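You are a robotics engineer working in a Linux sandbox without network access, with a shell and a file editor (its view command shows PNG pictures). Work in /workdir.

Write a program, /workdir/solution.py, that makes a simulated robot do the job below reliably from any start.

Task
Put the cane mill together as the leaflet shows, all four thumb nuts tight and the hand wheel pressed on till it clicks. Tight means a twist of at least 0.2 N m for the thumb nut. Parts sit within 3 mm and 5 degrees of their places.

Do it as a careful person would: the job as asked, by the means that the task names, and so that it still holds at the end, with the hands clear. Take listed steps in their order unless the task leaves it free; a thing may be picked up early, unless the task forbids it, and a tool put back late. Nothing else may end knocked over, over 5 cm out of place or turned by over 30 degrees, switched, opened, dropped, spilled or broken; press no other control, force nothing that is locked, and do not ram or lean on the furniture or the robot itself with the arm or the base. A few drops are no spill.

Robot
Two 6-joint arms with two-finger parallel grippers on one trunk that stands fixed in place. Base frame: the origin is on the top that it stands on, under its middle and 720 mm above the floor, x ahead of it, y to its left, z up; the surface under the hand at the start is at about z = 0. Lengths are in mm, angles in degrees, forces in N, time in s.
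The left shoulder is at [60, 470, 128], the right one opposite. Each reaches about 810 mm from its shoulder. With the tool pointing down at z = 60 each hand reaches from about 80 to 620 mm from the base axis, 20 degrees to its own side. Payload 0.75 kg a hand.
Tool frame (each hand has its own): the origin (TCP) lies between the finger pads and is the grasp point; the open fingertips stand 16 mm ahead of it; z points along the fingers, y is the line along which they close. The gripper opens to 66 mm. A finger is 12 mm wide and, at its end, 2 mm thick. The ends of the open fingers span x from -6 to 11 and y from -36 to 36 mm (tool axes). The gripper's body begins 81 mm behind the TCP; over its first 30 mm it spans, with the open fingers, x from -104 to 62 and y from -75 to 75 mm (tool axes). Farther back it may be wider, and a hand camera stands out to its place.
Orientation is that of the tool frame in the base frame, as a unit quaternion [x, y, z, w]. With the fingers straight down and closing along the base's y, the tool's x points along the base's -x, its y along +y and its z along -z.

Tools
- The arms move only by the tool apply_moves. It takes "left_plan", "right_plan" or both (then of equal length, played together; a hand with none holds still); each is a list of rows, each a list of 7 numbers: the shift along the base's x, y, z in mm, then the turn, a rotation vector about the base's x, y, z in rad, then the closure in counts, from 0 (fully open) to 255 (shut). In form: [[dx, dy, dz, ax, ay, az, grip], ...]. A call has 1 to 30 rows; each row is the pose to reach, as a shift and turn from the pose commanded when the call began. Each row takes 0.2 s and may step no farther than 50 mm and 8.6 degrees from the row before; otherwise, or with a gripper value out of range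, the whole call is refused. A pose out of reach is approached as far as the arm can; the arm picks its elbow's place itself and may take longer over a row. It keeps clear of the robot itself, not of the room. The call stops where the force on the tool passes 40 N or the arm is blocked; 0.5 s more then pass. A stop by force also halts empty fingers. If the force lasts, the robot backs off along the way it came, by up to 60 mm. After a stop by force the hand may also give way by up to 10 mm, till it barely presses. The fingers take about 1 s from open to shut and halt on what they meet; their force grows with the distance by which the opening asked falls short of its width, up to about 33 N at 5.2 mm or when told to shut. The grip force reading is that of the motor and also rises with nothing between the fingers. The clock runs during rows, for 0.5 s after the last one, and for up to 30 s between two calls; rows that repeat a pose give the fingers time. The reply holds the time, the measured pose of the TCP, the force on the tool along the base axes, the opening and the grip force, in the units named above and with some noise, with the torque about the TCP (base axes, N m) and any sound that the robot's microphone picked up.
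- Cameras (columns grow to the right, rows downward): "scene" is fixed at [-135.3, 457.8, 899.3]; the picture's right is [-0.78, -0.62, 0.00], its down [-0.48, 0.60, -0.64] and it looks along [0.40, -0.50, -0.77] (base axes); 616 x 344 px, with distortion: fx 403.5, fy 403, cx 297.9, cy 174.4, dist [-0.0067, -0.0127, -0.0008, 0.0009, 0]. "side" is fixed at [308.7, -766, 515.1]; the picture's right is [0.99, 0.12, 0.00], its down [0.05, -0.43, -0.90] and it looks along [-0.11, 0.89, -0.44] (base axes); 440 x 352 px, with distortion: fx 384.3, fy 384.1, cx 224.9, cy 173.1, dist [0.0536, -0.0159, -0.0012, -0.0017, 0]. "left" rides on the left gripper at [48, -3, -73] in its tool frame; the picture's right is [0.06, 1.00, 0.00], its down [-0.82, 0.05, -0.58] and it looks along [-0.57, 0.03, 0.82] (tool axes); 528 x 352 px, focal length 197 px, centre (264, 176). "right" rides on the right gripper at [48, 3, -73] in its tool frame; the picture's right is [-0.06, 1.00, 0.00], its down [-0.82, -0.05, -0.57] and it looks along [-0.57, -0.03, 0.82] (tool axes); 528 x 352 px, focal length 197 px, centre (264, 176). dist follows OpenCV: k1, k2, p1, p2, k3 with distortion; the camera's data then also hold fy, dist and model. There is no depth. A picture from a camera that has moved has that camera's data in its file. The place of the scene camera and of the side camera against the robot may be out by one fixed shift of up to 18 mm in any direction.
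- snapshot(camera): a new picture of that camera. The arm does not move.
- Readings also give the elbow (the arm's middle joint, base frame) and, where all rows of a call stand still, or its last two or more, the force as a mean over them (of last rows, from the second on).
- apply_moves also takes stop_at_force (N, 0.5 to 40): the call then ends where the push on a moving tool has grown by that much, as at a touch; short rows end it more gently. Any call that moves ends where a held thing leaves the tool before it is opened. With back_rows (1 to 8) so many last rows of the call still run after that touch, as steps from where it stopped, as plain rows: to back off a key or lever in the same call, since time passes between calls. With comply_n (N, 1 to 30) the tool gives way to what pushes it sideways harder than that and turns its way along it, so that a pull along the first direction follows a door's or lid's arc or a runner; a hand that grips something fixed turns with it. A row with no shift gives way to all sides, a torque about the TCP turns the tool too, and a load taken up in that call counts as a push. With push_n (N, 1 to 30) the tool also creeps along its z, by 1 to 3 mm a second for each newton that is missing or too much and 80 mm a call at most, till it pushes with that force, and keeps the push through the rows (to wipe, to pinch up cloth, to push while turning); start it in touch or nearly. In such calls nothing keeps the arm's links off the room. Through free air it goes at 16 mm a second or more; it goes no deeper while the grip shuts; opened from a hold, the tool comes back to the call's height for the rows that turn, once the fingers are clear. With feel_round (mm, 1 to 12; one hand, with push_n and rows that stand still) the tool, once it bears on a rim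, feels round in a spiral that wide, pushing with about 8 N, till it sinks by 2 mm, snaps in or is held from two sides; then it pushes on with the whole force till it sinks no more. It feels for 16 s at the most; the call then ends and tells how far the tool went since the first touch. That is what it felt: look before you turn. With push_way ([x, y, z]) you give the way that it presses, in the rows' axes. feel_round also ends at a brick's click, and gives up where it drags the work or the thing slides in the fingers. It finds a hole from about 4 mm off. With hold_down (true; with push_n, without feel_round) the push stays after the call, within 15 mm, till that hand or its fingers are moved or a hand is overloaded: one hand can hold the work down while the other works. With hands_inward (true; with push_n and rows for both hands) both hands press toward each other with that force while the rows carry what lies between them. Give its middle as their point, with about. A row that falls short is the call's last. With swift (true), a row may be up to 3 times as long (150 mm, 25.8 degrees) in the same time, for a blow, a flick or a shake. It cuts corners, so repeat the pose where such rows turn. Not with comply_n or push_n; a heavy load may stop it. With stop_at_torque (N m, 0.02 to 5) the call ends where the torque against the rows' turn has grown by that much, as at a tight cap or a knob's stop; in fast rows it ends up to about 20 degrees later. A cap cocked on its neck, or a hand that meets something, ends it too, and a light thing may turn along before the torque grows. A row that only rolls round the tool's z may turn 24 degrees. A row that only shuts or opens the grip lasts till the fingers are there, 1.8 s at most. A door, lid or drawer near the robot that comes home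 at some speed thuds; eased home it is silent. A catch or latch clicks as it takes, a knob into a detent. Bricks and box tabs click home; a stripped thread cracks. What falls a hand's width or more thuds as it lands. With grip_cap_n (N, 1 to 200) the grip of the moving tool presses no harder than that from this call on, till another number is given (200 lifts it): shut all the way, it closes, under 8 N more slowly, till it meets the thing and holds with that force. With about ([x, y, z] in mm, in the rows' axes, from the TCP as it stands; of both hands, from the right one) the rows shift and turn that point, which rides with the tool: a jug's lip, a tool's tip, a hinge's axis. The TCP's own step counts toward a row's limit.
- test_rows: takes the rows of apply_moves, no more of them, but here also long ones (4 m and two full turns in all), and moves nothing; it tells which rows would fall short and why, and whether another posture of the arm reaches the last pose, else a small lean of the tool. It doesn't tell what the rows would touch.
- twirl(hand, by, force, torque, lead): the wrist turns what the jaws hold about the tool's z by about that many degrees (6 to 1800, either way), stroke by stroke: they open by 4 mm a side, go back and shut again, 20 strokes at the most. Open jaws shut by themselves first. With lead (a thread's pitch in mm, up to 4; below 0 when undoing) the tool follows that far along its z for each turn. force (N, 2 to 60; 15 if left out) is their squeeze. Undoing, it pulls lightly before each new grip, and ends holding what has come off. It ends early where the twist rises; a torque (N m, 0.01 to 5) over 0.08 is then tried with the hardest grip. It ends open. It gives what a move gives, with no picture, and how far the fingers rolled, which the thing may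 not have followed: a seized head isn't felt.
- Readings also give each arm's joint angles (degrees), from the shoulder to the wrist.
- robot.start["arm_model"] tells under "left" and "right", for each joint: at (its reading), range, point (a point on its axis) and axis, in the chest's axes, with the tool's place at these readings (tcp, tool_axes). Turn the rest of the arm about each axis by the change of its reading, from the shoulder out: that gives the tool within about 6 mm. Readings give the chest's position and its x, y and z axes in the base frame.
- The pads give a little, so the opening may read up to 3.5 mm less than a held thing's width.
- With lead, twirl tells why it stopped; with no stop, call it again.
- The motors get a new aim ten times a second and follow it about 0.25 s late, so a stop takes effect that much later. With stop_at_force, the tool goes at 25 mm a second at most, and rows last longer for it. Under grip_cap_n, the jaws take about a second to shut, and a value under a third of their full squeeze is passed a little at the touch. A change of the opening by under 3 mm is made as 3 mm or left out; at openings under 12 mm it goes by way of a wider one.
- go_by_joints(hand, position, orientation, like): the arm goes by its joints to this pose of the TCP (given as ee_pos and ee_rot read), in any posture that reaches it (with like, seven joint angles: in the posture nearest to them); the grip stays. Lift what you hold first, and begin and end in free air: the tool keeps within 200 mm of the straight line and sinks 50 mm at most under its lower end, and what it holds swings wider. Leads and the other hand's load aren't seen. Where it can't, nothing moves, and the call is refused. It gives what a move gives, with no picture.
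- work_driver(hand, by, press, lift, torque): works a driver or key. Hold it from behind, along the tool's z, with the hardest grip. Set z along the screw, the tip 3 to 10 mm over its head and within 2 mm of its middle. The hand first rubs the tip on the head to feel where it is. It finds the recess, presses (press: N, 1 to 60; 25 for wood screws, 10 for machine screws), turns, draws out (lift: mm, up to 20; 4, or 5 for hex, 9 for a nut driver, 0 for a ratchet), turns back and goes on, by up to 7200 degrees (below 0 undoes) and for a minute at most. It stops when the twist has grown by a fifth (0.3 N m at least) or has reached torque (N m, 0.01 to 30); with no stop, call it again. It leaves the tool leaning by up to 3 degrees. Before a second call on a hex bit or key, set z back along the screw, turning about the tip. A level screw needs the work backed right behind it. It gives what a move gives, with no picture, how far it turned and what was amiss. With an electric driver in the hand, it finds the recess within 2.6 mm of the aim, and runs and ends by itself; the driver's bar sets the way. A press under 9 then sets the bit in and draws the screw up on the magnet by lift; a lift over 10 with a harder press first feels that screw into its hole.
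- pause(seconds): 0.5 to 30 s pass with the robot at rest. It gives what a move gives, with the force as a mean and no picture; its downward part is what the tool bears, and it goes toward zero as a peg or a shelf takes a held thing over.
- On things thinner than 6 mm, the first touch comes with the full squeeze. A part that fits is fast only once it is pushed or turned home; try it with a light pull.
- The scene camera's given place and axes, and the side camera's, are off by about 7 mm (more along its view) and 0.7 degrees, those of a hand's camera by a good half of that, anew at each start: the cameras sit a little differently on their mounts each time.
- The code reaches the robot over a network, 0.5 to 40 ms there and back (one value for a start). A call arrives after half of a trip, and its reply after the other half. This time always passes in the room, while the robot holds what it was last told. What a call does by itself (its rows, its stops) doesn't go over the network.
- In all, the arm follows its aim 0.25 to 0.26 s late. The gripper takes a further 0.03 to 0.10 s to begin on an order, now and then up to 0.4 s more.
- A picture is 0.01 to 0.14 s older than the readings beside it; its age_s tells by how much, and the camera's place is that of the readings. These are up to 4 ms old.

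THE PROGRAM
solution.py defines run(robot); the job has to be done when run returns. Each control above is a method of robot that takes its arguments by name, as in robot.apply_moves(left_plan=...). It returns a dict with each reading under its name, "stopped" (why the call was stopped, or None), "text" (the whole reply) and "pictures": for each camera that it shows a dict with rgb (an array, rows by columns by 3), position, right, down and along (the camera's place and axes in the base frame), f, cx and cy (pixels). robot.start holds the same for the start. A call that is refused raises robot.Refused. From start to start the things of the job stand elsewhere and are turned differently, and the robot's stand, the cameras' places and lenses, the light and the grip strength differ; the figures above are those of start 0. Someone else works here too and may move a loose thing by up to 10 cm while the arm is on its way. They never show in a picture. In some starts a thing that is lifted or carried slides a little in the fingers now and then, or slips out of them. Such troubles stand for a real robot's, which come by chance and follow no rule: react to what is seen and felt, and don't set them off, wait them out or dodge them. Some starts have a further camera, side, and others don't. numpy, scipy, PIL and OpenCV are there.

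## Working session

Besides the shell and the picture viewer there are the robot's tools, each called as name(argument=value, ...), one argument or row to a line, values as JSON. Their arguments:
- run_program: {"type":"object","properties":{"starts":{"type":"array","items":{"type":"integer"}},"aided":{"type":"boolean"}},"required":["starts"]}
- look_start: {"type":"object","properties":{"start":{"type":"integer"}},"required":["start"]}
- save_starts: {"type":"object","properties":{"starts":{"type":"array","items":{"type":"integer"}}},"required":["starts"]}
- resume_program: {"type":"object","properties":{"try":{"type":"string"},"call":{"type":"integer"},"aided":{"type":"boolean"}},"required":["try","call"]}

Start 0 reads:
clock: 0.0
left_ee_pos: [422.3, 355.4, 237.3]
left_ee_rot: [0.0, 1.0, 0.003, -0.009]
left_wrist_force: [-0.4, -0.4, -1.1]
left_moment: [0.02, 0.0, 0.01]
left_gripper_width: 65.9
left_finger_force: 0.1
left_joint angles: [17.6, 4.8, 0.0, 82.3, 0.0, 94.1, 17.5]
left_elbow: [141.0, 444.9, 422.0]
right_ee_pos: [286.6, -30.6, 267.2]
right_ee_rot: [-0.004, 1.0, -0.005, -0.002]
right_wrist_force: [0.9, 1.3, 1.9]
right_moment: [-0.03, 0.01, -0.02]
right_gripper_width: 65.9
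right_finger_force: 0.0
right_joint angles: [62.7, 37.5, 0.0, 25.2, 0.0, 117.9, 62.2]
right_elbow: [165.0, -266.1, 330.0]
chest position: [-0.0, -0.1, 128.1]
chest axes: [[1.0, 0.0, 0.0], [0.0, 1.0, 0.0], [0.0, 0.0, 1.0]]
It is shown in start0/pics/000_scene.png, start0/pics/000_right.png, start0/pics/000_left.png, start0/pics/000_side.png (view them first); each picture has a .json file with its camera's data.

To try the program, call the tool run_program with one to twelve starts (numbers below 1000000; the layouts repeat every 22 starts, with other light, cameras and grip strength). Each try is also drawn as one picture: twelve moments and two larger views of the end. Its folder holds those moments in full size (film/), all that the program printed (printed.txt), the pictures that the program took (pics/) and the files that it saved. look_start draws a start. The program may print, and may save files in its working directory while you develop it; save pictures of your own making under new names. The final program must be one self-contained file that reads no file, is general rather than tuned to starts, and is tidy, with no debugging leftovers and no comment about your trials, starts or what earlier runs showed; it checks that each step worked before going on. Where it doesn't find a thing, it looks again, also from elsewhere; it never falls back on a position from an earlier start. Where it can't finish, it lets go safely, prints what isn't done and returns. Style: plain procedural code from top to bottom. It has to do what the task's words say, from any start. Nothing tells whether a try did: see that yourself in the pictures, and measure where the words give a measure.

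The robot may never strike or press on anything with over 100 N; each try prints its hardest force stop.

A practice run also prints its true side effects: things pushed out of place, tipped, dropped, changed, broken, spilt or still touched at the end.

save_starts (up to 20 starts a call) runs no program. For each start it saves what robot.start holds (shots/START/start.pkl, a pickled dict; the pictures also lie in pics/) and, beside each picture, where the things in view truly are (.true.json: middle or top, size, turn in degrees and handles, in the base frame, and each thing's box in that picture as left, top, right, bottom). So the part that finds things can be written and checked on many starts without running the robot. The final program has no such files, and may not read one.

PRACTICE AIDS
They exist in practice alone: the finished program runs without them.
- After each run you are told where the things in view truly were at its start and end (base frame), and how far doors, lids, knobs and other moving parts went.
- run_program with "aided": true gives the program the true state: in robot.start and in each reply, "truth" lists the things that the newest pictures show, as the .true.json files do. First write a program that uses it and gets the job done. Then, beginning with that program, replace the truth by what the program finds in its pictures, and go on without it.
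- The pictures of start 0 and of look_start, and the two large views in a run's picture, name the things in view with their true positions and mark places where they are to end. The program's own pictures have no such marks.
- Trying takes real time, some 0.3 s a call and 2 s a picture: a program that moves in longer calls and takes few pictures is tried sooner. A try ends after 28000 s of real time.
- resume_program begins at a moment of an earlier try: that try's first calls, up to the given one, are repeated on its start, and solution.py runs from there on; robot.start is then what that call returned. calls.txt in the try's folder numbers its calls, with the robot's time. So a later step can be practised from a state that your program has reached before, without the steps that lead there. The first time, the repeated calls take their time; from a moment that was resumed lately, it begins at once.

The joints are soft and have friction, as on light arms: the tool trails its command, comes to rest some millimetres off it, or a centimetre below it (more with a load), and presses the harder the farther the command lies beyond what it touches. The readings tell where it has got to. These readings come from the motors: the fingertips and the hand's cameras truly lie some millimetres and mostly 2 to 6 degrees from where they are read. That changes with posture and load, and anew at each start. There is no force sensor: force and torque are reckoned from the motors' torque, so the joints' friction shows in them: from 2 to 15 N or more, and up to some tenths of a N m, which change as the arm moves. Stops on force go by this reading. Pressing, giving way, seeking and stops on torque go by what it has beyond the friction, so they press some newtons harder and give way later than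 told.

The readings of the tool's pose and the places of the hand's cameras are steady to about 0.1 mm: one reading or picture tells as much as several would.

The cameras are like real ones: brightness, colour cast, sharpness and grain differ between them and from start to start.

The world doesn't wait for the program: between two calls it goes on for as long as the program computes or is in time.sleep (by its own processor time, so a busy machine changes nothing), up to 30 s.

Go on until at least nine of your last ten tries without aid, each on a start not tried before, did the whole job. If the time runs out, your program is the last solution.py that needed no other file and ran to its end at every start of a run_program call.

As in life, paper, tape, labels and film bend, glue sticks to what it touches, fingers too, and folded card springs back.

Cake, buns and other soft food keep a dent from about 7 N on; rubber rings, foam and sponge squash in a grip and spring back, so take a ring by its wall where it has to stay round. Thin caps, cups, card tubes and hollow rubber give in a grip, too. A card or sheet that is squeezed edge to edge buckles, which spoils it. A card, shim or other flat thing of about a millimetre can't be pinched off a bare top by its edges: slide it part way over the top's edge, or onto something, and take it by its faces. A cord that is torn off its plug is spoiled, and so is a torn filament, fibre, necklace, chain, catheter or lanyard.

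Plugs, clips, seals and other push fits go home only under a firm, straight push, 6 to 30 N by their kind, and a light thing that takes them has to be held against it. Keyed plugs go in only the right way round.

```bash
cd /workdir; ls -laR . | head -50; cat start0/pics/*.json; nproc; free -g; python3 -c "import cv2, scipy, numpy, sys; print(cv2.__version__, scipy.__version__, numpy.__version__, sys.version)"
```

```text
.:
total 16
drwxr-xr-x  4 agent agent 4096 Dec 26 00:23 .
drwxr-xr-x 22 root  root  4096 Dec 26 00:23 ..
drwxr-xr-x  2 agent agent 4096 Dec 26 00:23 pics
drwxr-xr-x  3 agent agent 4096 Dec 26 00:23 start0

./pics:
total 8
drwxr-xr-x 2 agent agent 4096 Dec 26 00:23 .
drwxr-xr-x 4 agent agent 4096 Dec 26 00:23 ..

./start0:
total 12
drwxr-xr-x 3 agent agent 4096 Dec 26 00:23 .
drwxr-xr-x 4 agent agent 4096 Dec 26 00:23 ..
drwxr-xr-x 2 agent agent 4096 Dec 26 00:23 pics

./start0/pics:
total 1220
drwxr-xr-x 2 agent agent   4096 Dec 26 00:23 .
drwxr-xr-x 3 agent agent   4096 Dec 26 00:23 ..
-rw-r--r-- 1 agent agent    193 Jan  1  1970 000_left.json
-rw-r--r-- 1 agent agent 292656 Jan  1  1970 000_left.png
-rw-r--r-- 1 agent agent    196 Jan  1  1970 000_right.json
-rw-r--r-- 1 agent agent 280945 Jan  1  1970 000_right.png
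-rw-r--r-- 1 agent agent    276 Jan  1  1970 000_scene.json
-rw-r--r-- 1 agent agent 385896 Jan  1  1970 000_scene.png
-rw-r--r-- 1 agent agent    275 Jan  1  1970 000_side.json
-rw-r--r-- 1 agent agent 256907 Jan  1  1970 000_side.png
{"position": [375.7, 352.5, 310.5], "right": [-0.0594, 0.9982, 0.008], "down": [0.827, 0.0447, 0.5604], "along": [0.5591, 0.0399, -0.8282], "f": 197.0, "cx": 264.0, "cy": 176.0, "age_s": 0.094}{"position": [239.5, -27.4, 340.3], "right": [0.0515, 0.9987, -0.0105], "down": [0.819, -0.0362, 0.5725], "along": [0.5714, -0.0381, -0.8198], "f": 197.0, "cx": 264.0, "cy": 176.0, "age_s": 0.066}{"position": [-135.3, 457.8, 899.3], "right": [-0.781, -0.6246, 0.0], "down": [-0.4812, 0.6017, -0.6376], "along": [0.3982, -0.4979, -0.7704], "f": 403.5, "cx": 297.9, "cy": 174.4, "fy": 403.0, "dist": [-0.0067, -0.0127, -0.0008, 0.0009, 0], "model": "radial", "age_s": 0.082}{"position": [308.7, -766.0, 515.1], "right": [0.9931, 0.1175, 0.0], "down": [0.0513, -0.4332, -0.8999], "along": [-0.1058, 0.8936, -0.4362], "f": 384.3, "cx": 224.9, "cy": 173.1, "fy": 384.1, "dist": [0.0536, -0.0159, -0.0012, -0.0017, 0], "model": "radial", "age_s": 0.091}2
               total        used        free      shared  buff/cache   available
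Mem:               3           0           3           0           0           3
Swap:              0           0           0
4.12.0 1.16.1 2.3.5 3.13.15 (main, Aug  5 2026, 12:25:43) [GCC 15.3.0]
```

View /workdir/start0/pics/000_scene.png

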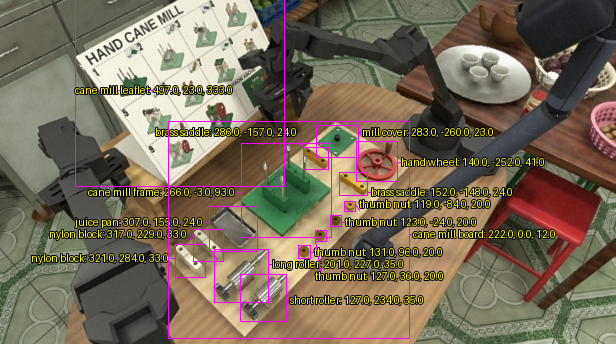

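View /workdir/start0/pics/000_right.png

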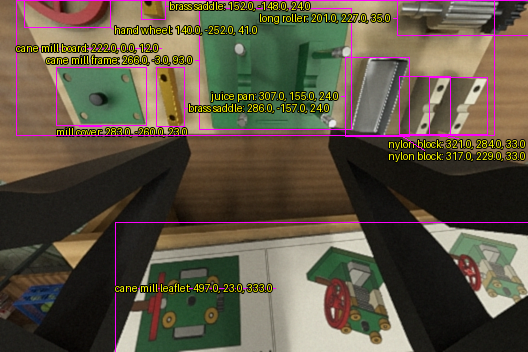

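View /workdir/start0/pics/000_left.png

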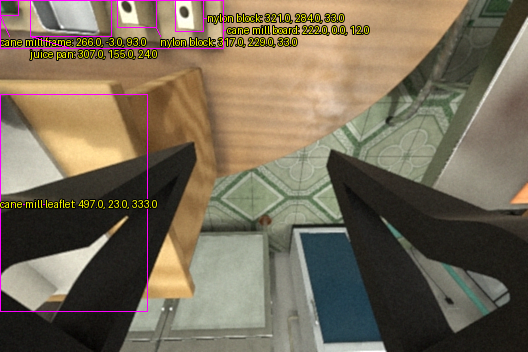

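View /workdir/start0/pics/000_side.png

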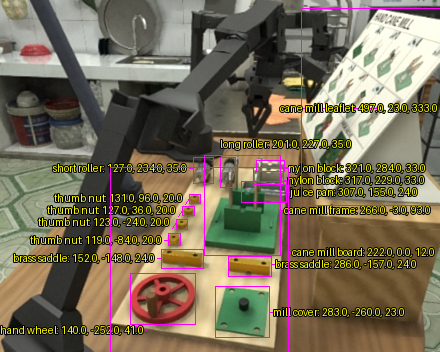

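save_starts(
  starts=[0,1,2,3,4,5,6,7,8,9,10,11,12,13,14,15,16,17,18,19],
)

```text
shots/0: start.pkl, pics/000_scene.true.json, pics/000_right.true.json, pics/000_left.true.json, pics/000_side.true.json
shots/1: start.pkl, pics/000_scene.true.json, pics/000_right.true.json, pics/000_left.true.json, pics/000_side.true.json
shots/2: start.pkl, pics/000_scene.true.json, pics/000_right.true.json, pics/000_left.true.json, pics/000_side.true.json
shots/3: start.pkl, pics/000_scene.true.json, pics/000_right.true.json, pics/000_left.true.json, pics/000_side.true.json
shots/4: start.pkl, pics/000_scene.true.json, pics/000_right.true.json, pics/000_left.true.json, pics/000_side.true.json
shots/5: start.pkl, pics/000_scene.true.json, pics/000_right.true.json, pics/000_left.true.json, pics/000_side.true.json
shots/6: start.pkl, pics/000_scene.true.json, pics/000_right.true.json, pics/000_left.true.json, pics/000_side.true.json
shots/7: start.pkl, pics/000_scene.true.json, pics/000_right.true.json, pics/000_left.true.json, pics/000_side.true.json
start 8: the simulator could not run this start; take another
shots/9: start.pkl, pics/000_scene.true.json, pics/000_right.true.json, pics/000_left.true.json, pics/000_side.true.json
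shots/10: start.pkl, pics/000_scene.true.json, pics/000_right.true.json, pics/000_left.true.json, pics/000_side.true.json
shots/11: start.pkl, pics/000_scene.true.json, pics/000_right.true.json, pics/000_left.true.json, pics/000_side.true.json
shots/12: start.pkl, pics/000_scene.true.json, pics/000_right.true.json, pics/000_left.true.json, pics/000_side.true.json
shots/13: start.pkl, pics/000_scene.true.json, pics/000_right.true.json, pics/000_left.true.json, pics/000_side.true.json
shots/14: start.pkl, pics/000_scene.true.json, pics/000_right.true.json, pics/000_left.true.json, pics/000_side.true.json
start 15: the simulator could not run this start; take another
shots/16: start.pkl, pics/000_scene.true.json, pics/000_right.true.json, pics/000_left.true.json, pics/000_side.true.json
shots/17: start.pkl, pics/000_scene.true.json, pics/000_right.true.json, pics/000_left.true.json, pics/000_side.true.json
shots/18: start.pkl, pics/000_scene.true.json, pics/000_right.true.json, pics/000_left.true.json, pics/000_side.true.json
shots/19: start.pkl, pics/000_scene.true.json, pics/000_right.true.json, pics/000_left.true.json, pics/000_side.true.json
```

look_start(
  start=1,
)

```text
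clock: 0.0
left_ee_pos: [289.7, 204.1, 296.5]
left_ee_rot: [0.001, 1.0, 0.007, -0.006]
left_wrist_force: [0.2, -0.2, -1.1]
left_moment: [-0.01, -0.03, 0.0]
left_gripper_width: 66.0
left_finger_force: 0.0
left_joint angles: [49.1, 0.6, 0.0, 76.1, 0.0, 104.3, 49.0]
left_elbow: [101.0, 422.0, 427.1]
right_ee_pos: [344.4, -72.1, 235.2]
right_ee_rot: [-0.004, 1.0, -0.009, -0.007]
right_wrist_force: [0.5, 0.4, 0.9]
right_moment: [-0.01, 0.01, 0.01]
right_gripper_width: 66.0
right_finger_force: 0.1
right_joint angles: [54.4, 30.7, 0.0, 43.9, 0.1, 106.6, 53.9]
right_elbow: [178.9, -303.9, 355.1]
chest position: [0.1, -0.1, 127.9]
chest axes: [[1.0, 0.0, 0.0], [0.0, 1.0, 0.0], [0.0, 0.0, 1.0]]
pictures: runs/002_start1/pics/000_scene.png, runs/002_start1/pics/000_right.png, runs/002_start1/pics/000_left.png, runs/002_start1/pics/000_side.png
```

```bash
cd /workdir; cat shots/0/pics/000_scene.true.json; echo; python3 -c "
import pickle
s=pickle.load(open('shots/0/start.pkl','rb'))
for k,v in s.items():
    if k=='pictures':
        for c,p in v.items(): print(c,{a:(b if a!='rgb' else b.shape) for a,b in p.items()})
    else: print(k,v)
"
```

```text
{"time_s": 0.0, "things": [{"name": "cane mill frame", "centre": [266.0, -3.0, 93.0], "size": [190.0, 150.0, 161.0], "yaw": -94.0, "tilt": 0, "foot_top_z": [12.0, 173.0], "box": [241, 143, 331, 237]}, {"name": "short roller", "centre": [127.0, 234.0, 35.0], "size": [40.0, 40.0, 115.0], "yaw": -4.0, "tilt": 90, "foot_top_z": [14.0, 56.0], "box": [240, 274, 286, 321]}, {"name": "long roller", "centre": [201.0, 227.0, 35.0], "size": [40.0, 40.0, 143.0], "yaw": -4.0, "tilt": 90, "foot_top_z": [15.0, 55.0], "box": [214, 249, 268, 302]}, {"name": "juice pan", "centre": [307.0, 155.0, 24.0], "size": [60.0, 116.0, 24.0], "yaw": -94.0, "tilt":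 0, "foot_top_z": [12.0, 36.0], "box": [209, 206, 257, 251]}, {"name": "nylon block", "centre": [321.0, 284.0, 33.0], "size": [16.0, 80.0, 42.0], "yaw": -94.0, "tilt": 0, "foot_top_z": [12.0, 54.0], "box": [175, 244, 205, 277]}, {"name": "brass saddle", "centre": [286.0, -157.0, 24.0], "size": [16.0, 80.0, 24.0], "yaw": -94.0, "tilt": 0, "foot_top_z": [12.0, 36.0], "box": [303, 147, 328, 169]}, {"name": "nylon block", "centre": [317.0, 229.0, 33.0], "size": [16.0, 80.0, 42.0], "yaw": -94.0, "tilt": 0, "foot_top_z": [12.0, 54.0], "box": [193, 229, 223, 261]}, {"name": "brass saddle", "centre": [152.0, -148.0, 24.0], "size": [16.0, 80.0, 24.0], "yaw": -94.0, "tilt": 0, "foot_top_z": [12.0, 36.0], "box": [339, 172, 367, 195]}, {"name": "mill cover", "centre": [283.0, -260.0, 23.0], "size": [99.0, 80.0, 22.0], "yaw": -94.0, "tilt": 0, "foot_top_z": [12.0, 34.0], "box": [316, 125, 358, 157]}, {"name": "thumb nut", "centre": [131.0, 96.0, 20.0], "size": [27.0, 27.0, 16.0], "yaw": -94.0, "tilt": 0, "foot_top_z": [12.0, 28.0], "box": [298, 245, 310, 258]}, {"name": "thumb nut", "centre": [127.0, 36.0, 20.0], "size": [27.0, 27.0, 16.0], "yaw": -94.0, "tilt": 0, "foot_top_z": [12.0, 28.0], "box": [315, 230, 326, 241]}, {"name": "thumb nut", "centre": [123.0, -24.0, 20.0], "size": [27.0, 27.0, 16.0], "yaw": -94.0, "tilt": 0, "foot_top_z": [12.0, 28.0], "box": [330, 215, 341, 226]}, {"name": "thumb nut", "centre": [119.0, -84.0, 20.0], "size": [27.0, 27.0, 16.0], "yaw": -94.0, "tilt": 0, "foot_top_z": [12.0, 28.0], "box": [344, 201, 355, 211]}, {"name": "hand wheel", "centre": [140.0, -252.0, 41.0], "size": [115.0, 112.0, 58.0], "yaw": -94.0, "tilt": 0, "foot_top_z": [12.0, 70.0], "box": [356, 141, 397, 181]}, {"name": "cane mill leaflet", "centre": [497.0, 23.0, 333.0], "size": [420.0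, 193.0, 265.0], "yaw": -88.0, "tilt": 0, "foot_top_z": [200.0, 465.0], "box": [75, -8, 284, 186]}, {"name": "cane mill board", "centre": [222.0, 0.0, 12.0], "size": [640.0, 270.0, 23.0], "yaw": -94.0, "tilt": 0, "foot_top_z": [0.0, 23.0], "box": [168, 121, 409, 338]}]}
stopped None
text clock: 0.0
left_ee_pos: [422.3, 355.4, 237.3]
left_ee_rot: [0.0, 1.0, 0.003, -0.009]
left_wrist_force: [-0.4, -0.4, -1.1]
left_moment: [0.02, 0.0, 0.01]
left_gripper_width: 65.9
left_finger_force: 0.1
left_joint angles: [17.6, 4.8, 0.0, 82.3, 0.0, 94.1, 17.5]
left_elbow: [141.0, 444.9, 422.0]
right_ee_pos: [286.6, -30.6, 267.2]
right_ee_rot: [-0.004, 1.0, -0.005, -0.002]
right_wrist_force: [0.9, 1.3, 1.9]
right_moment: [-0.03, 0.01, -0.02]
right_gripper_width: 65.9
right_finger_force: 0.0
right_joint angles: [62.7, 37.5, 0.0, 25.2, 0.0, 117.9, 62.2]
right_elbow: [165.0, -266.1, 330.0]
chest position: [-0.0, -0.1, 128.1]
chest axes: [[1.0, 0.0, 0.0], [0.0, 1.0, 0.0], [0.0, 0.0, 1.0]]
clock 0.0
left_ee_pos [422.3, 355.4, 237.3]
left_ee_rot [0.0, 1.0, 0.003, -0.009]
left_wrist_force [-0.4, -0.4, -1.1]
left_moment [0.02, 0.0, 0.01]
left_gripper_width 65.9
left_finger_force 0.1
left_joint angles [17.6, 4.8, 0.0, 82.3, 0.0, 94.1, 17.5]
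left_elbow [141.0, 444.9, 422.0]
right_ee_pos [286.6, -30.6, 267.2]
right_ee_rot [-0.004, 1.0, -0.005, -0.002]
right_wrist_force [0.9, 1.3, 1.9]
right_moment [-0.03, 0.01, -0.02]
right_gripper_width 65.9
right_finger_force 0.0
right_joint angles [62.7, 37.5, 0.0, 25.2, 0.0, 117.9, 62.2]
right_elbow [165.0, -266.1, 330.0]
chest position [-0.0, -0.1, 128.1]
chest axes [[1.0, 0.0, 0.0], [0.0, 1.0, 0.0], [0.0, 0.0, 1.0]]
scene {'position': array([-135.3,  457.8,  899.3]), 'right': array([-0.781 , -0.6246,  0.    ]), 'down': array([-0.4812,  0.6017, -0.6376]), 'along': array([ 0.3982, -0.4979, -0.7704]), 'f': 403.5, 'cx': 297.9, 'cy': 174.4, 'fy': 403.0, 'dist': array([-0.0067, -0.0127, -0.0008,  0.0009,  0.    ]), 'model': 'radial', 'age_s': 0.082, 'rgb': (344, 616, 3)}
right {'position': array([239.5, -27.4, 340.3]), 'right': array([ 0.0515,  0.9987, -0.0105]), 'down': array([ 0.819 , -0.0362,  0.5725]), 'along': array([ 0.5714, -0.0381, -0.8198]), 'f': 197.0, 'cx': 264.0, 'cy': 176.0, 'age_s': 0.066, 'rgb': (352, 528, 3)}
left {'position': array([375.7, 352.5, 310.5]), 'right': array([-0.0594,  0.9982,  0.008 ]), 'down': array([0.827 , 0.0447, 0.5604]), 'along': array([ 0.5591,  0.0399, -0.8282]), 'f': 197.0, 'cx': 264.0, 'cy': 176.0, 'age_s': 0.094, 'rgb': (352, 528, 3)}
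side {'position': array([ 308.7, -766. ,  515.1]), 'right': array([0.9931, 0.1175, 0.    ]), 'down': array([ 0.0513, -0.4332, -0.8999]), 'along': array([-0.1058,  0.8936, -0.4362]), 'f': 384.3, 'cx': 224.9, 'cy': 173.1, 'fy': 384.1, 'dist': array([ 0.0536, -0.0159, -0.0012, -0.0017,  0.    ]), 'model': 'radial', 'age_s': 0.091, 'rgb': (352, 440, 3)}
arm_model {'left': {'at': [17.56, 4.81, 0.0, 82.32, -0.04, 94.06, 17.53], 'range': [[-175.0, 175.0], [-104.0, 70.0], [0.0, 0.0], [2.0, 178.0], [-175.0, 175.0], [-105.0, 126.0], [-175.0, 175.0]], 'point': [[60.0, 470.0, -48.0], [60.0, 470.0, 0.0], [60.0, 470.0, 0.0], [140.6, 444.5, 294.0], [331.0, 384.2, 304.0], [426.2, 354.1, 309.0], [424.2, 354.8, 204.3]], 'axis': [[0.0, 0.0, -1.0], [0.3017, 0.9534, 0.0], [0.0, 0.0, 0.0], [0.3017, 0.9534, 0.0], [-0.9522, 0.3013, -0.05], [0.3017, 0.9534, 0.0006], [0.0197, -0.0069, 0.9998]], 'slides': [False, False, False, False, False, False, False], 'tcp': [422.4, 355.5, 109.3], 'tool_axes': [[-0.9998, -0.0003, 0.0189], [-0.0002, 1.0, 0.0069], [-0.0189, 0.0069, -0.9998]]}, 'right': {'at': [62.72, 37.51, 0.0, 25.25, -0.02, 117.88, 62.16], 'range': [[-175.0, 175.0], [-104.0, 70.0], [0.0, 0.0], [2.0, 178.0], [-175.0, 175.0], [-105.0, 126.0], [-175.0, 175.0]], 'point': [[60.0, -470.0, -48.0], [60.0, -470.0, 0.0], [60.0, -470.0, 0.0], [165.4, -265.6, 201.7], [246.9, -107.6, 293.3], [287.6, -28.6, 339.0], [287.1, -29.6, 234.3]], 'axis': [[0.0, 0.0, 1.0], [-0.8888, 0.4583, 0.0], [0.0, 0.0, 0.0], [-0.8888, 0.4583, 0.0], [0.4075, 0.7902, 0.4577], [-0.8887, 0.4584, -0.0003], [-0.0049, -0.01, -0.9999]], 'slides': [False, False, False, False, False, False, False], 'tcp': [286.7, -30.6, 139.3], 'tool_axes': [[-1.0, -0.0089, 0.0042], [-0.009, 0.9999, -0.01], [-0.0041, -0.01, -0.9999]]}}
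```

View /workdir/runs/002_start1/pics/000_scene.png

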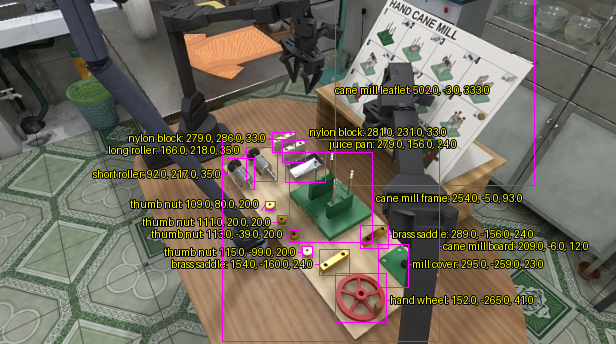

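```bash
cd /workdir; cat > /tmp/lay.py <<'E'
import json,glob,pickle,numpy as np,cv2,os
ims=[]
for s in sorted(int(x) for x in os.listdir('shots')):
    if not os.path.exists(f'shots/{s}/start.pkl'): continue
    T={}
    for f in glob.glob(f'shots/{s}/pics/*.true.json'):
        for t in json.load(open(f))['things']:
            T[(t['name'],tuple(t['centre']))]=t
    st=pickle.load(open(f'shots/{s}/start.pkl','rb'))
    fr=[t for t in T.values() if t['name']=='cane mill frame'][0]
    bd=[t for t in T.values() if t['name']=='cane mill board'][0]
    lf=[t for t in T.values() if t['name']=='cane mill leaflet'][0]
    a=np.radians(bd['yaw']+90); R=np.array([[np.cos(a),-np.sin(a)],[np.sin(a),np.cos(a)]])
    print('start',s,'board',bd['centre'],bd['yaw'],bd['size'],'leaf',lf['centre'],lf['yaw'], list(st['pictures']), st['pictures']['scene']['position'], st['left_ee_pos'], st['right_ee_pos'])
    o=''
    for k,t in sorted(T.items(),key=lambda kv:kv[0][0]):
        if t['name'] in('cane mill board','cane mill leaflet'):continue
        p=R.T@(np.array(t['centre'][:2])-bd['centre'][:2])
        o+=f"{t['name'].split()[-2][:2]}{t['name'].split()[-1][:3]}({p[0]:.0f},{p[1]:.0f},{t['yaw']-bd['yaw']:.0f}) "
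    print('   ',o)
    ims.append(cv2.resize(st['pictures']['scene']['rgb'][:,:,::-1],(616,344)))
while len(ims)%3: ims.append(ims[0]*0)
cv2.imwrite('/tmp/m1.png',np.vstack([np.hstack(ims[i:i+3]) for i in range(0,9,3)]))
cv2.imwrite('/tmp/m2.png',np.vstack([np.hstack(ims[i:i+3]) for i in range(9,18,3)]))
E
python3 /tmp/lay.py
```

```text
start 0 board [222.0, 0.0, 12.0] -94.0 [640.0, 270.0, 23.0] leaf [497.0, 23.0, 333.0] -88.0 ['scene', 'right', 'left', 'side'] [-135.3  457.8  899.3] [422.3, 355.4, 237.3] [286.6, -30.6, 267.2]
    brsad(75,-152,0) brsad(-60,-153,0) mifra(44,0,0) hawhe(-64,-257,0) jupan(74,161,0) lorol(-37,225,90) micov(79,-255,0) nyblo(79,290,0) nyblo(79,235,0) shrol(-111,227,90) thnut(-97,89,0) thnut(-97,29,0) thnut(-97,-31,0) thnut(-97,-91,0) 
start 1 board [209.0, -6.0, 12.0] -88.0 [640.0, 270.0, 23.0] leaf [502.0, -3.0, 333.0] -93.0 ['scene', 'right', 'left', 'side'] [-170.1 -507.1  806.1] [289.7, 204.1, 296.5] [344.4, -72.1, 235.2]
    brsad(75,-153,0) brsad(-60,-152,0) mifra(45,-1,0) hawhe(-66,-257,0) jupan(76,159,0) lorol(-35,225,90) micov(77,-256,0) nyblo(80,289,0) nyblo(80,234,0) shrol(-109,227,90) thnut(-97,89,0) thnut(-97,29,0) thnut(-97,-30,0) thnut(-97,-90,0) 
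start 2 board [220.0, 28.0, 12.0] -93.0 [640.0, 270.0, 23.0] leaf [510.0, 26.0, 333.0] -90.0 ['scene', 'right', 'left', 'side'] [-495.5 -717.6  892. ] [420.2, 380.7, 237.5] [285.2, -26.2, 235.0]
    brsad(75,-151,0) brsad(-60,-152,0) mifra(45,0,0) hawhe(-65,-257,0) jupan(74,161,0) lorol(-37,226,90) micov(78,-254,0) nyblo(78,290,0) nyblo(79,235,0) shrol(-111,227,90) thnut(-98,90,0) thnut(-98,30,0) thnut(-98,-30,0) thnut(-97,-90,0) 
start 3 board [215.0, 6.0, 12.0] -86.0 [640.0, 270.0, 23.0] leaf [511.0, 37.0, 333.0] -90.0 ['scene', 'right', 'left', 'side'] [-364.5  482.6  654.7] [320.9, 328.2, 238.2] [285.6, -30.9, 257.2]
    brsad(75,-153,0) brsad(-61,-152,0) mifra(45,-0,0) hawhe(-66,-257,0) jupan(75,159,0) lorol(-34,225,90) micov(77,-256,0) nyblo(80,289,0) nyblo(81,235,0) shrol(-108,227,90) thnut(-97,90,0) thnut(-97,30,0) thnut(-97,-30,0) thnut(-98,-90,0) 
start 4 board [214.0, -31.0, 12.0] -89.0 [640.0, 270.0, 23.0] leaf [496.0, 18.0, 333.0] -90.0 ['scene', 'right', 'left', 'side'] [-345.4 -537.5  679.7] [312.5, 166.0, 263.5] [282.0, -54.8, 260.5]
    brsad(75,-151,0) brsad(-60,-152,0) mifra(45,0,0) hawhe(-64,-257,0) jupan(74,160,0) lorol(-36,226,90) micov(79,-254,0) nyblo(79,291,0) nyblo(79,236,0) shrol(-110,227,90) thnut(-97,90,0) thnut(-97,30,0) thnut(-97,-30,0) thnut(-97,-90,0) 
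start 5 board [210.0, 31.0, 12.0] -89.0 [640.0, 270.0, 23.0] leaf [500.0, 12.0, 333.0] -88.0 ['scene', 'right', 'left', 'side'] [-257.5  553.1  718.9] [314.2, 277.5, 334.2] [287.0, -11.2, 234.7]
    brsad(74,-152,0) brsad(-61,-151,0) mifra(45,0,0) hawhe(-65,-256,0) jupan(76,160,0) lorol(-34,226,90) micov(78,-255,0) nyblo(81,290,0) nyblo(81,235,0) shrol(-108,228,90) thnut(-96,91,0) thnut(-96,31,0) thnut(-97,-29,0) thnut(-97,-89,0) 
start 6 board [214.0, 11.0, 12.0] -89.0 [640.0, 270.0, 23.0] leaf [501.0, 20.0, 333.0] -93.0 ['scene', 'right', 'left', 'side'] [-189.5  414.2  897.6] [392.8, 353.3, 259.2] [286.5, -26.0, 235.0]
    brsad(74,-152,0) brsad(-61,-152,0) mifra(45,-1,0) hawhe(-66,-257,0) jupan(75,160,0) lorol(-35,226,90) micov(77,-255,0) nyblo(80,290,0) nyblo(80,235,0) shrol(-109,227,90) thnut(-97,90,0) thnut(-97,30,0) thnut(-98,-30,0) thnut(-98,-90,0) 
start 7 board [222.0, -32.0, 12.0] -90.0 [640.0, 270.0, 23.0] leaf [499.0, 24.0, 333.0] -87.0 ['scene', 'right', 'left', 'side'] [-396.5  707.7  957.2] [313.5, 163.9, 236.5] [344.5, -69.6, 235.3]
    brsad(76,-151,0) brsad(-59,-152,0) mifra(45,1,0) hawhe(-64,-257,0) jupan(74,161,0) lorol(-37,226,90) micov(79,-254,0) nyblo(78,291,0) nyblo(79,236,0) shrol(-111,227,90) thnut(-98,90,0) thnut(-97,30,0) thnut(-97,-30,0) thnut(-97,-90,0) 
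start 9 board [217.0, -16.0, 12.0] -86.0 [640.0, 270.0, 23.0] leaf [492.0, 31.0, 333.0] -91.0 ['scene', 'right', 'left', 'side'] [ -453.3 -1206.5  1087.7] [295.6, 194.8, 287.2] [343.1, -79.5, 235.0]
    brsad(75,-153,0) brsad(-60,-152,0) mifra(45,-0,0) hawhe(-65,-257,0) jupan(76,159,0) lorol(-34,225,90) micov(77,-256,0) nyblo(81,289,0) nyblo(82,235,0) shrol(-108,227,90) thnut(-96,90,0) thnut(-96,30,0) thnut(-96,-30,0) thnut(-97,-90,0) 
start 10 board [223.0, 27.0, 12.0] -88.0 [640.0, 270.0, 23.0] leaf [510.0, 16.0, 333.0] -89.0 ['scene', 'right', 'left', 'side'] [-248.5  382.3  851.9] [301.4, 291.2, 317.4] [286.3, -10.6, 234.9]
    brsad(76,-152,0) brsad(-59,-153,0) mifra(45,-1,0) hawhe(-64,-257,0) jupan(74,161,0) lorol(-37,224,90) micov(79,-255,0) nyblo(78,290,0) nyblo(78,235,0) shrol(-111,226,90) thnut(-98,88,0) thnut(-97,28,0) thnut(-97,-32,0) thnut(-96,-91,0) Traceback (most recent call last):
  File "/tmp/lay.py", line 11, in <module>
    bd=[t for t in T.values() if t['name']=='cane mill board'][0]
       ~~~~~~~~~~~~~~~~~~~~~~~~~~~~~~~~~~~~~~~~~~~~~~~~~~~~~~~^^^
IndexError: list index out of range
```

View /tmp/m1.png

```text
The path /tmp/m1.png does not exist. Please provide a valid path.
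```

```bash
cd /workdir; sed -i "s/bd=\[t for t in T.values() if t\['name'\]=='cane mill board'\]\[0\]/bd=([t for t in T.values() if t['name']=='cane mill board']+[fr])[0]/; s/lf=\[t for t in T.values() if t\['name'\]=='cane mill leaflet'\]\[0\]/lf=([t for t in T.values() if t['name']=='cane mill leaflet']+[fr])[0]/" /tmp/lay.py; python3 /tmp/lay.py | tail -16
```

```text
start 11 board [260.0, 38.0, 93.0] -91.0 [190.0, 150.0, 161.0] leaf [493.0, 27.0, 333.0] -90.0 ['scene', 'right', 'left', 'side'] [-299.8  527.8  874.3] [378.9, 440.2, 284.9] [394.6, -469.7, 201.8]
    brsad(31,-151,0) brsad(-104,-153,0) mifra(0,0,0) hawhe(-109,-258,0) jupan(28,161,0) lorol(-83,225,90) micov(34,-254,0) nyblo(32,291,0) nyblo(33,236,0) shrol(-157,225,90) thnut(-144,89,0) thnut(-143,29,0) thnut(-142,-31,0) thnut(-141,-91,0) 
start 12 board [214.0, 23.0, 12.0] -92.0 [640.0, 270.0, 23.0] leaf [495.0, -6.0, 333.0] -90.0 ['scene', 'right', 'left', 'side'] [-136.4  409.2  902.9] [300.7, 292.4, 311.6] [349.9, -41.9, 235.2]
    brsad(75,-151,0) brsad(-60,-152,0) mifra(45,-0,0) hawhe(-64,-256,0) jupan(74,160,0) lorol(-36,226,90) micov(79,-254,0) nyblo(80,290,0) nyblo(80,235,0) shrol(-110,227,90) thnut(-97,90,0) thnut(-97,30,0) thnut(-97,-30,0) thnut(-97,-90,0) 
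start 13 board [230.0, -21.0, 12.0] -86.0 [640.0, 270.0, 23.0] leaf [487.0, 44.0, 333.0] -90.0 ['scene', 'right', 'left', 'side'] [-453.4  678.1 1031.3] [418.1, 348.3, 237.6] [336.0, -104.1, 235.9]
    brsad(76,-152,0) brsad(-60,-152,0) mifra(45,1,0) hawhe(-64,-256,0) jupan(74,160,0) lorol(-36,226,90) micov(78,-254,0) nyblo(79,290,0) nyblo(80,236,0) shrol(-110,227,90) thnut(-97,90,0) thnut(-97,30,0) thnut(-97,-30,0) thnut(-96,-89,0) 
start 14 board [227.0, 24.0, 12.0] -87.0 [640.0, 270.0, 23.0] leaf [499.0, 39.0, 333.0] -90.0 ['scene', 'right', 'left', 'side'] [-271.4 -638.7  788.9] [288.4, 304.5, 343.7] [394.5, -470.1, 201.9]
    brsad(75,-152,0) brsad(-60,-152,0) mifra(45,-0,0) hawhe(-66,-257,0) jupan(74,159,0) lorol(-36,225,90) micov(78,-255,0) nyblo(79,289,0) nyblo(79,235,0) shrol(-110,227,90) thnut(-97,89,0) thnut(-98,30,0) thnut(-98,-30,0) thnut(-98,-90,0) 
start 16 board [207.0, 28.0, 12.0] -92.0 [640.0, 270.0, 23.0] leaf [493.0, 6.0, 333.0] -92.0 ['scene', 'right', 'left', 'side'] [-230.8 -372.2  855.8] [304.7, 287.9, 329.8] [288.0, -7.0, 235.4]
    brsad(75,-151,0) brsad(-59,-153,0) mifra(45,-0,0) hawhe(-63,-257,0) jupan(73,161,0) lorol(-38,225,90) micov(80,-254,0) nyblo(77,290,0) nyblo(78,235,0) shrol(-112,225,90) thnut(-98,89,0) thnut(-98,29,0) thnut(-97,-31,0) thnut(-97,-91,0) 
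start 17 board [211.0, 47.0, 12.0] -90.0 [640.0, 270.0, 23.0] leaf [495.0, 14.0, 333.0] -88.0 ['scene', 'right', 'left', 'side'] [-324.9  462.8  808.4] [288.1, 304.2, 352.8] [394.8, -469.5, 201.9]
    brsad(76,-152,0) brsad(-59,-152,0) mifra(45,0,0) hawhe(-64,-256,0) jupan(75,160,0) lorol(-35,226,90) micov(79,-255,0) nyblo(80,290,0) nyblo(80,235,0) shrol(-109,227,90) thnut(-97,90,0) thnut(-97,30,0) thnut(-97,-30,0) thnut(-96,-90,0) 
start 18 board [224.0, -31.0, 12.0] -88.0 [640.0, 270.0, 23.0] leaf [502.0, 15.0, 333.0] -87.0 ['scene', 'right', 'left', 'side'] [-358.4 -811.7  954.1] [295.6, 194.9, 281.1] [278.2, -72.4, 268.8]
    brsad(74,-153,0) brsad(-61,-151,0) mifra(45,-1,0) hawhe(-67,-256,0) jupan(77,159,0) lorol(-33,226,89) micov(76,-256,0) nyblo(82,289,0) nyblo(82,234,0) shrol(-107,228,89) thnut(-96,90,0) thnut(-97,30,0) thnut(-97,-29,0) thnut(-98,-89,0) 
start 19 board [210.0, -10.0, 12.0] -93.0 [640.0, 270.0, 23.0] leaf [511.0, 28.0, 333.0] -90.0 ['scene', 'right', 'left', 'side'] [ 52.1 481.1 876.7] [279.1, 218.3, 310.3] [287.5, -16.8, 234.9]
    brsad(75,-151,0) brsad(-60,-152,0) mifra(45,0,0) hawhe(-65,-257,0) jupan(74,160,0) lorol(-37,225,90) micov(78,-254,0) nyblo(78,290,0) nyblo(79,235,0) shrol(-111,227,90) thnut(-98,90,0) thnut(-98,30,0) thnut(-98,-30,0) thnut(-97,-90,0) 
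```

View /tmp/m1.png

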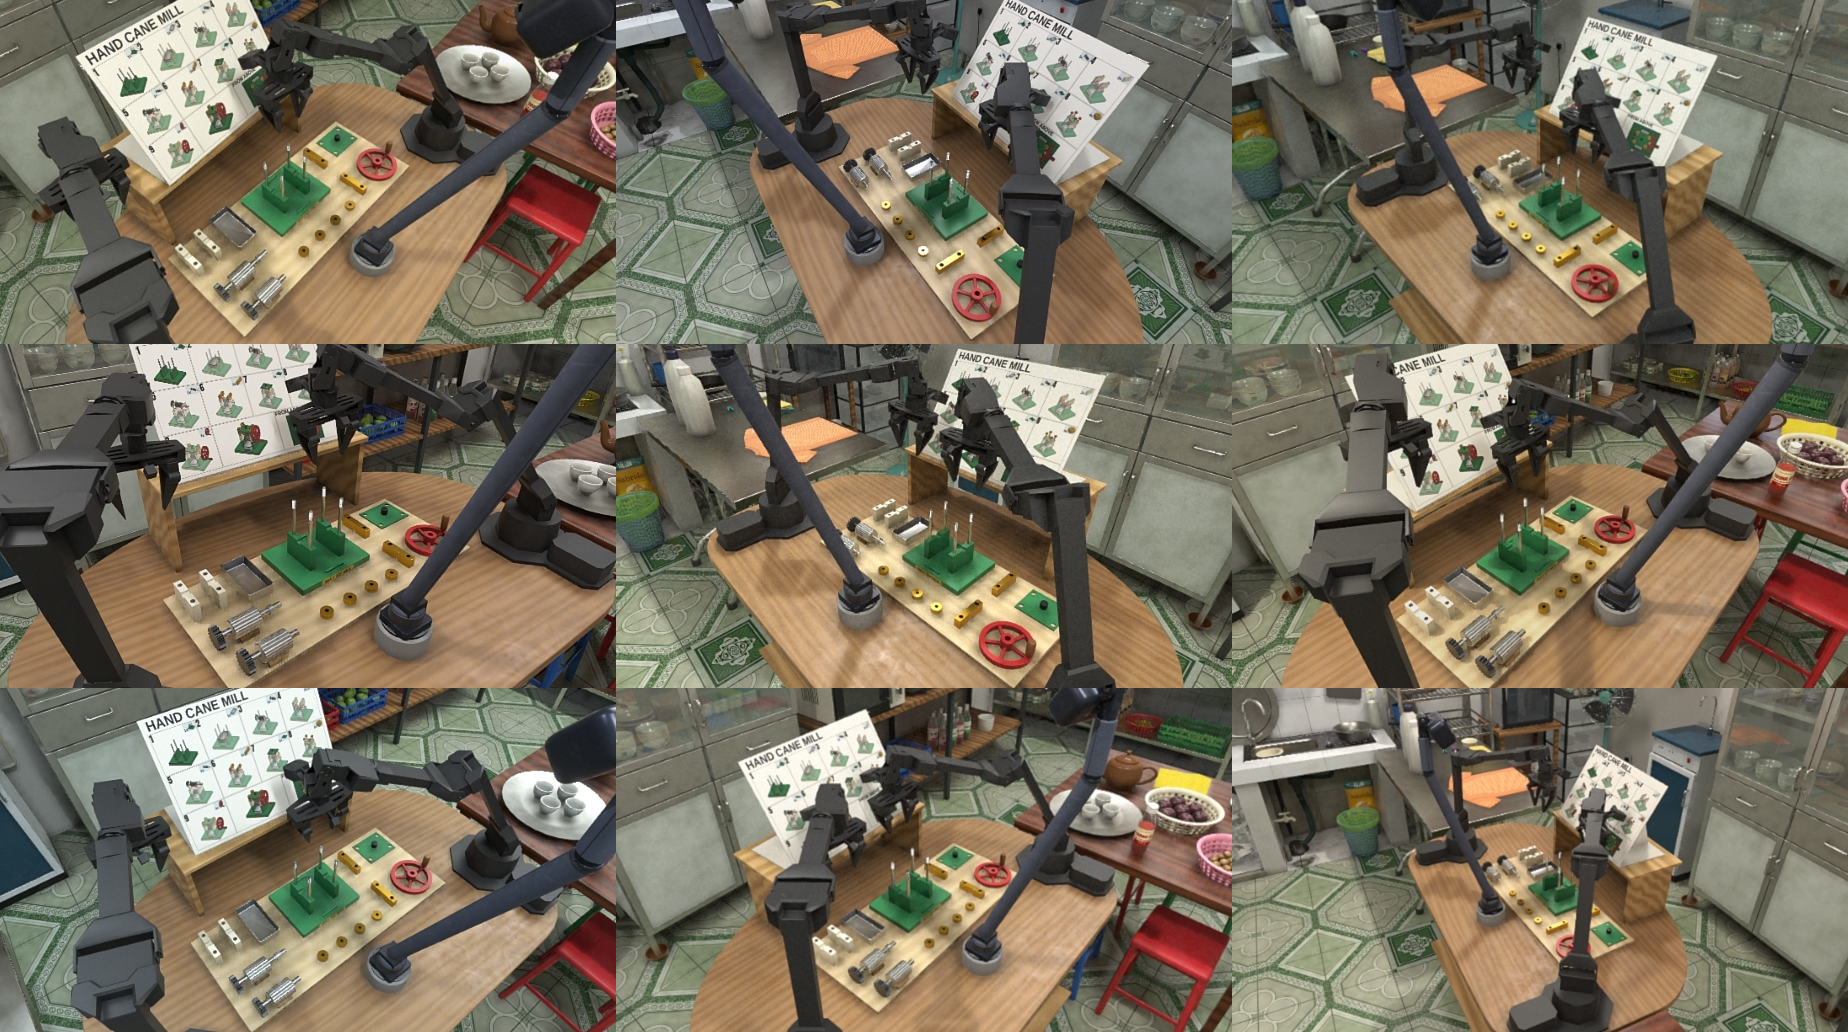

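View /tmp/m2.png

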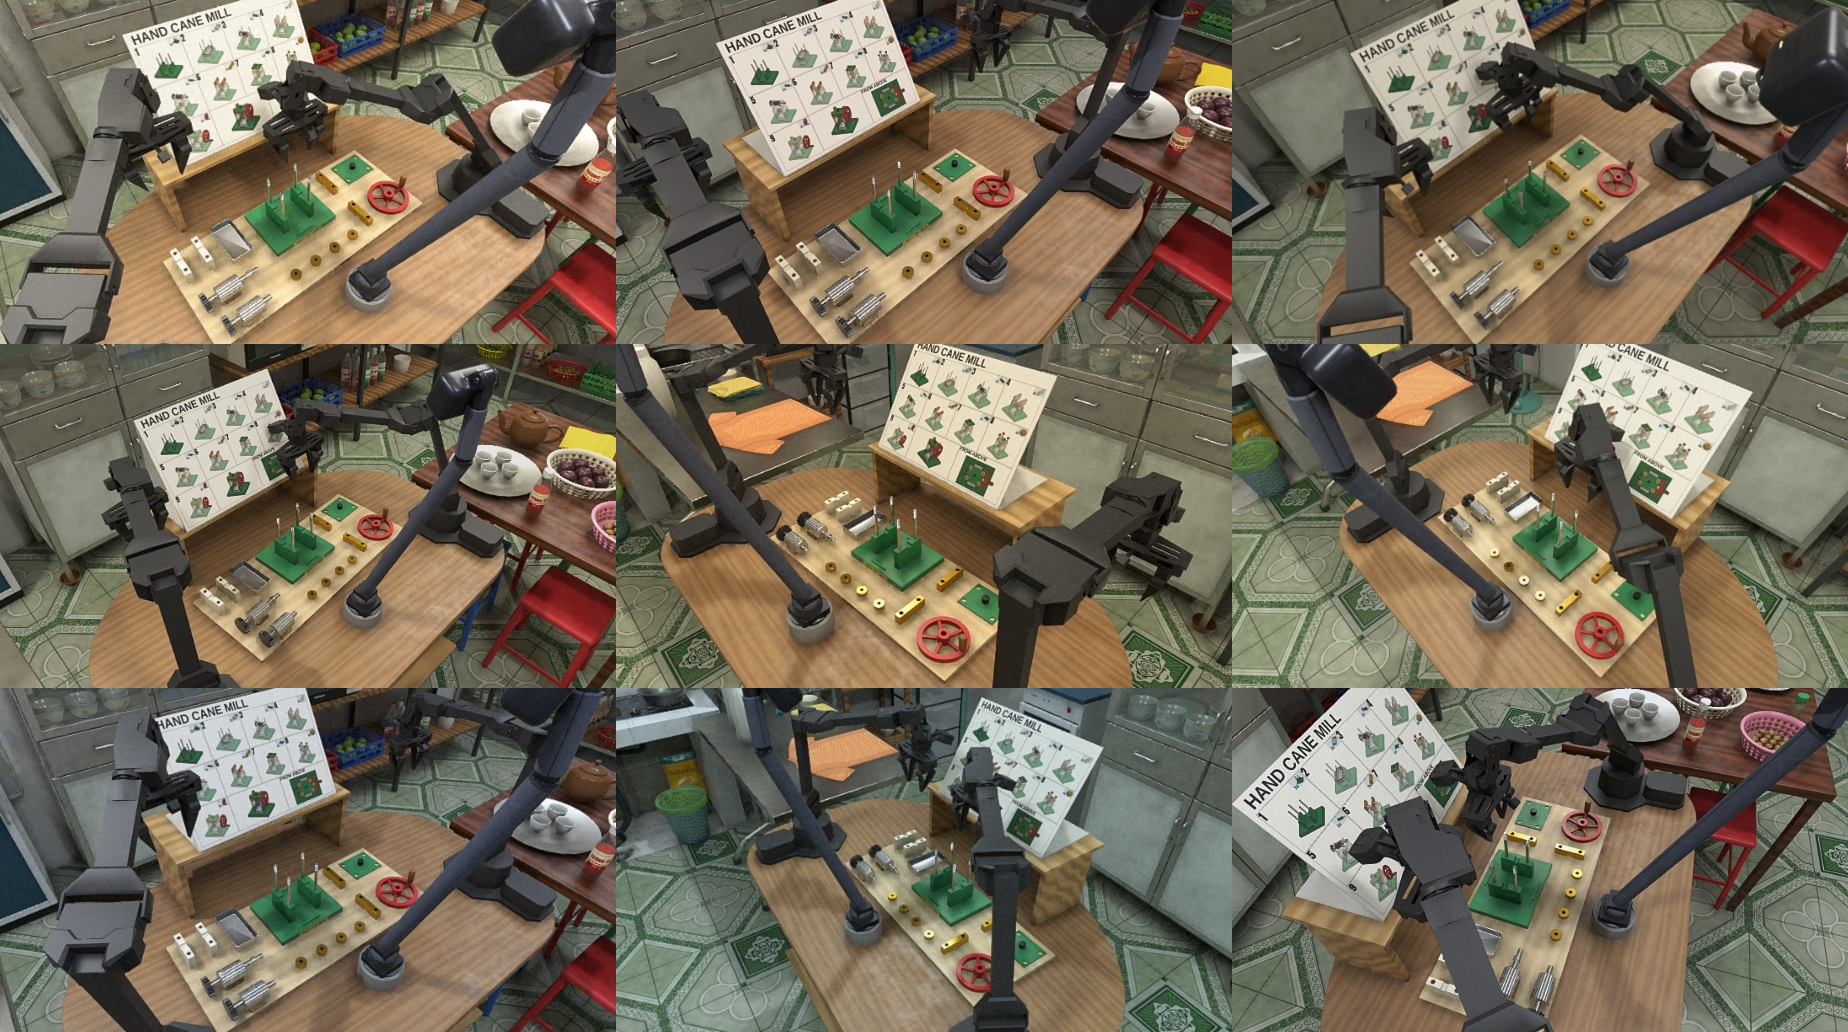

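```bash
cd /workdir; mkdir -p dev; cat > dev/base0.py <<'E'
import numpy as np, time, pickle
from scipy.spatial.transform import Rotation as Rot
DOWN=np.array([[-1,0,0],[0,1,0],[0,0,-1.]])
cmd={}; grip={'left':0,'right':0}
def rx(a): return Rot.from_euler('x',a,degrees=True).as_matrix()
def ry(a): return Rot.from_euler('y',a,degrees=True).as_matrix()
def rz(a): return Rot.from_euler('z',a,degrees=True).as_matrix()
def pose(r,h): return np.array(r[h+'_ee_pos'],float), Rot.from_quat(r[h+'_ee_rot']).as_matrix()
def init(robot):
    for h in('left','right'): cmd[h]=pose(robot.start,h)
def go(robot,h,p,R=None,g=None,step=30,hold=0,**kw):
    p0,R0=cmd[h]; p=np.array(p,float); R=R0 if R is None else R
    if g is not None: grip[h]=g
    d=p-p0; w=Rot.from_matrix(R@R0.T).as_rotvec()
    n=int(max(1,np.ceil(np.linalg.norm(d)/step),np.ceil(np.degrees(np.linalg.norm(w))/8)))
    rows=[list(d*i/n)+list(w*i/n)+[grip[h]] for i in range(1,n+1)]
    rows+= [rows[-1]]*hold
    t=time.time()
    r=robot.apply_moves(**{h+'_plan':rows},**kw)
    cmd[h]=(p,R)
    pm,Rm=pose(r,h)
    print(h,'cmd',p.round(1),'err',(pm-p).round(1),np.degrees(Rot.from_matrix(Rm@R.T).as_rotvec()).round(1),'F',r[h+'_wrist_force'],'stopped',r['stopped'],'clock',r['clock'],list(r['pictures']),round(time.time()-t,2))
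    return r
E
cat dev/base0.py > solution.py; cat >> solution.py <<'E'
def run(robot):
    init(robot)
    print([m for m in dir(robot) if not m.startswith('_')])
    r=go(robot,'left',[250,330,300],DOWN)
    print(r['text']); print(r.keys())
    r=go(robot,'right',[300,-100,330],DOWN)
    R=ry(-30)@DOWN
    for y,z,x in [(-100,330,380),(20,330,380),(140,330,380),(140,410,425),(20,410,425),(-100,410,425),(-100,265,350),(20,265,350),(140,265,350)]:
        r=go(robot,'right',[x,y,z],R)
        s=robot.snapshot(camera='right')
    print(s['text'])
E
```

```text
(no output)
```

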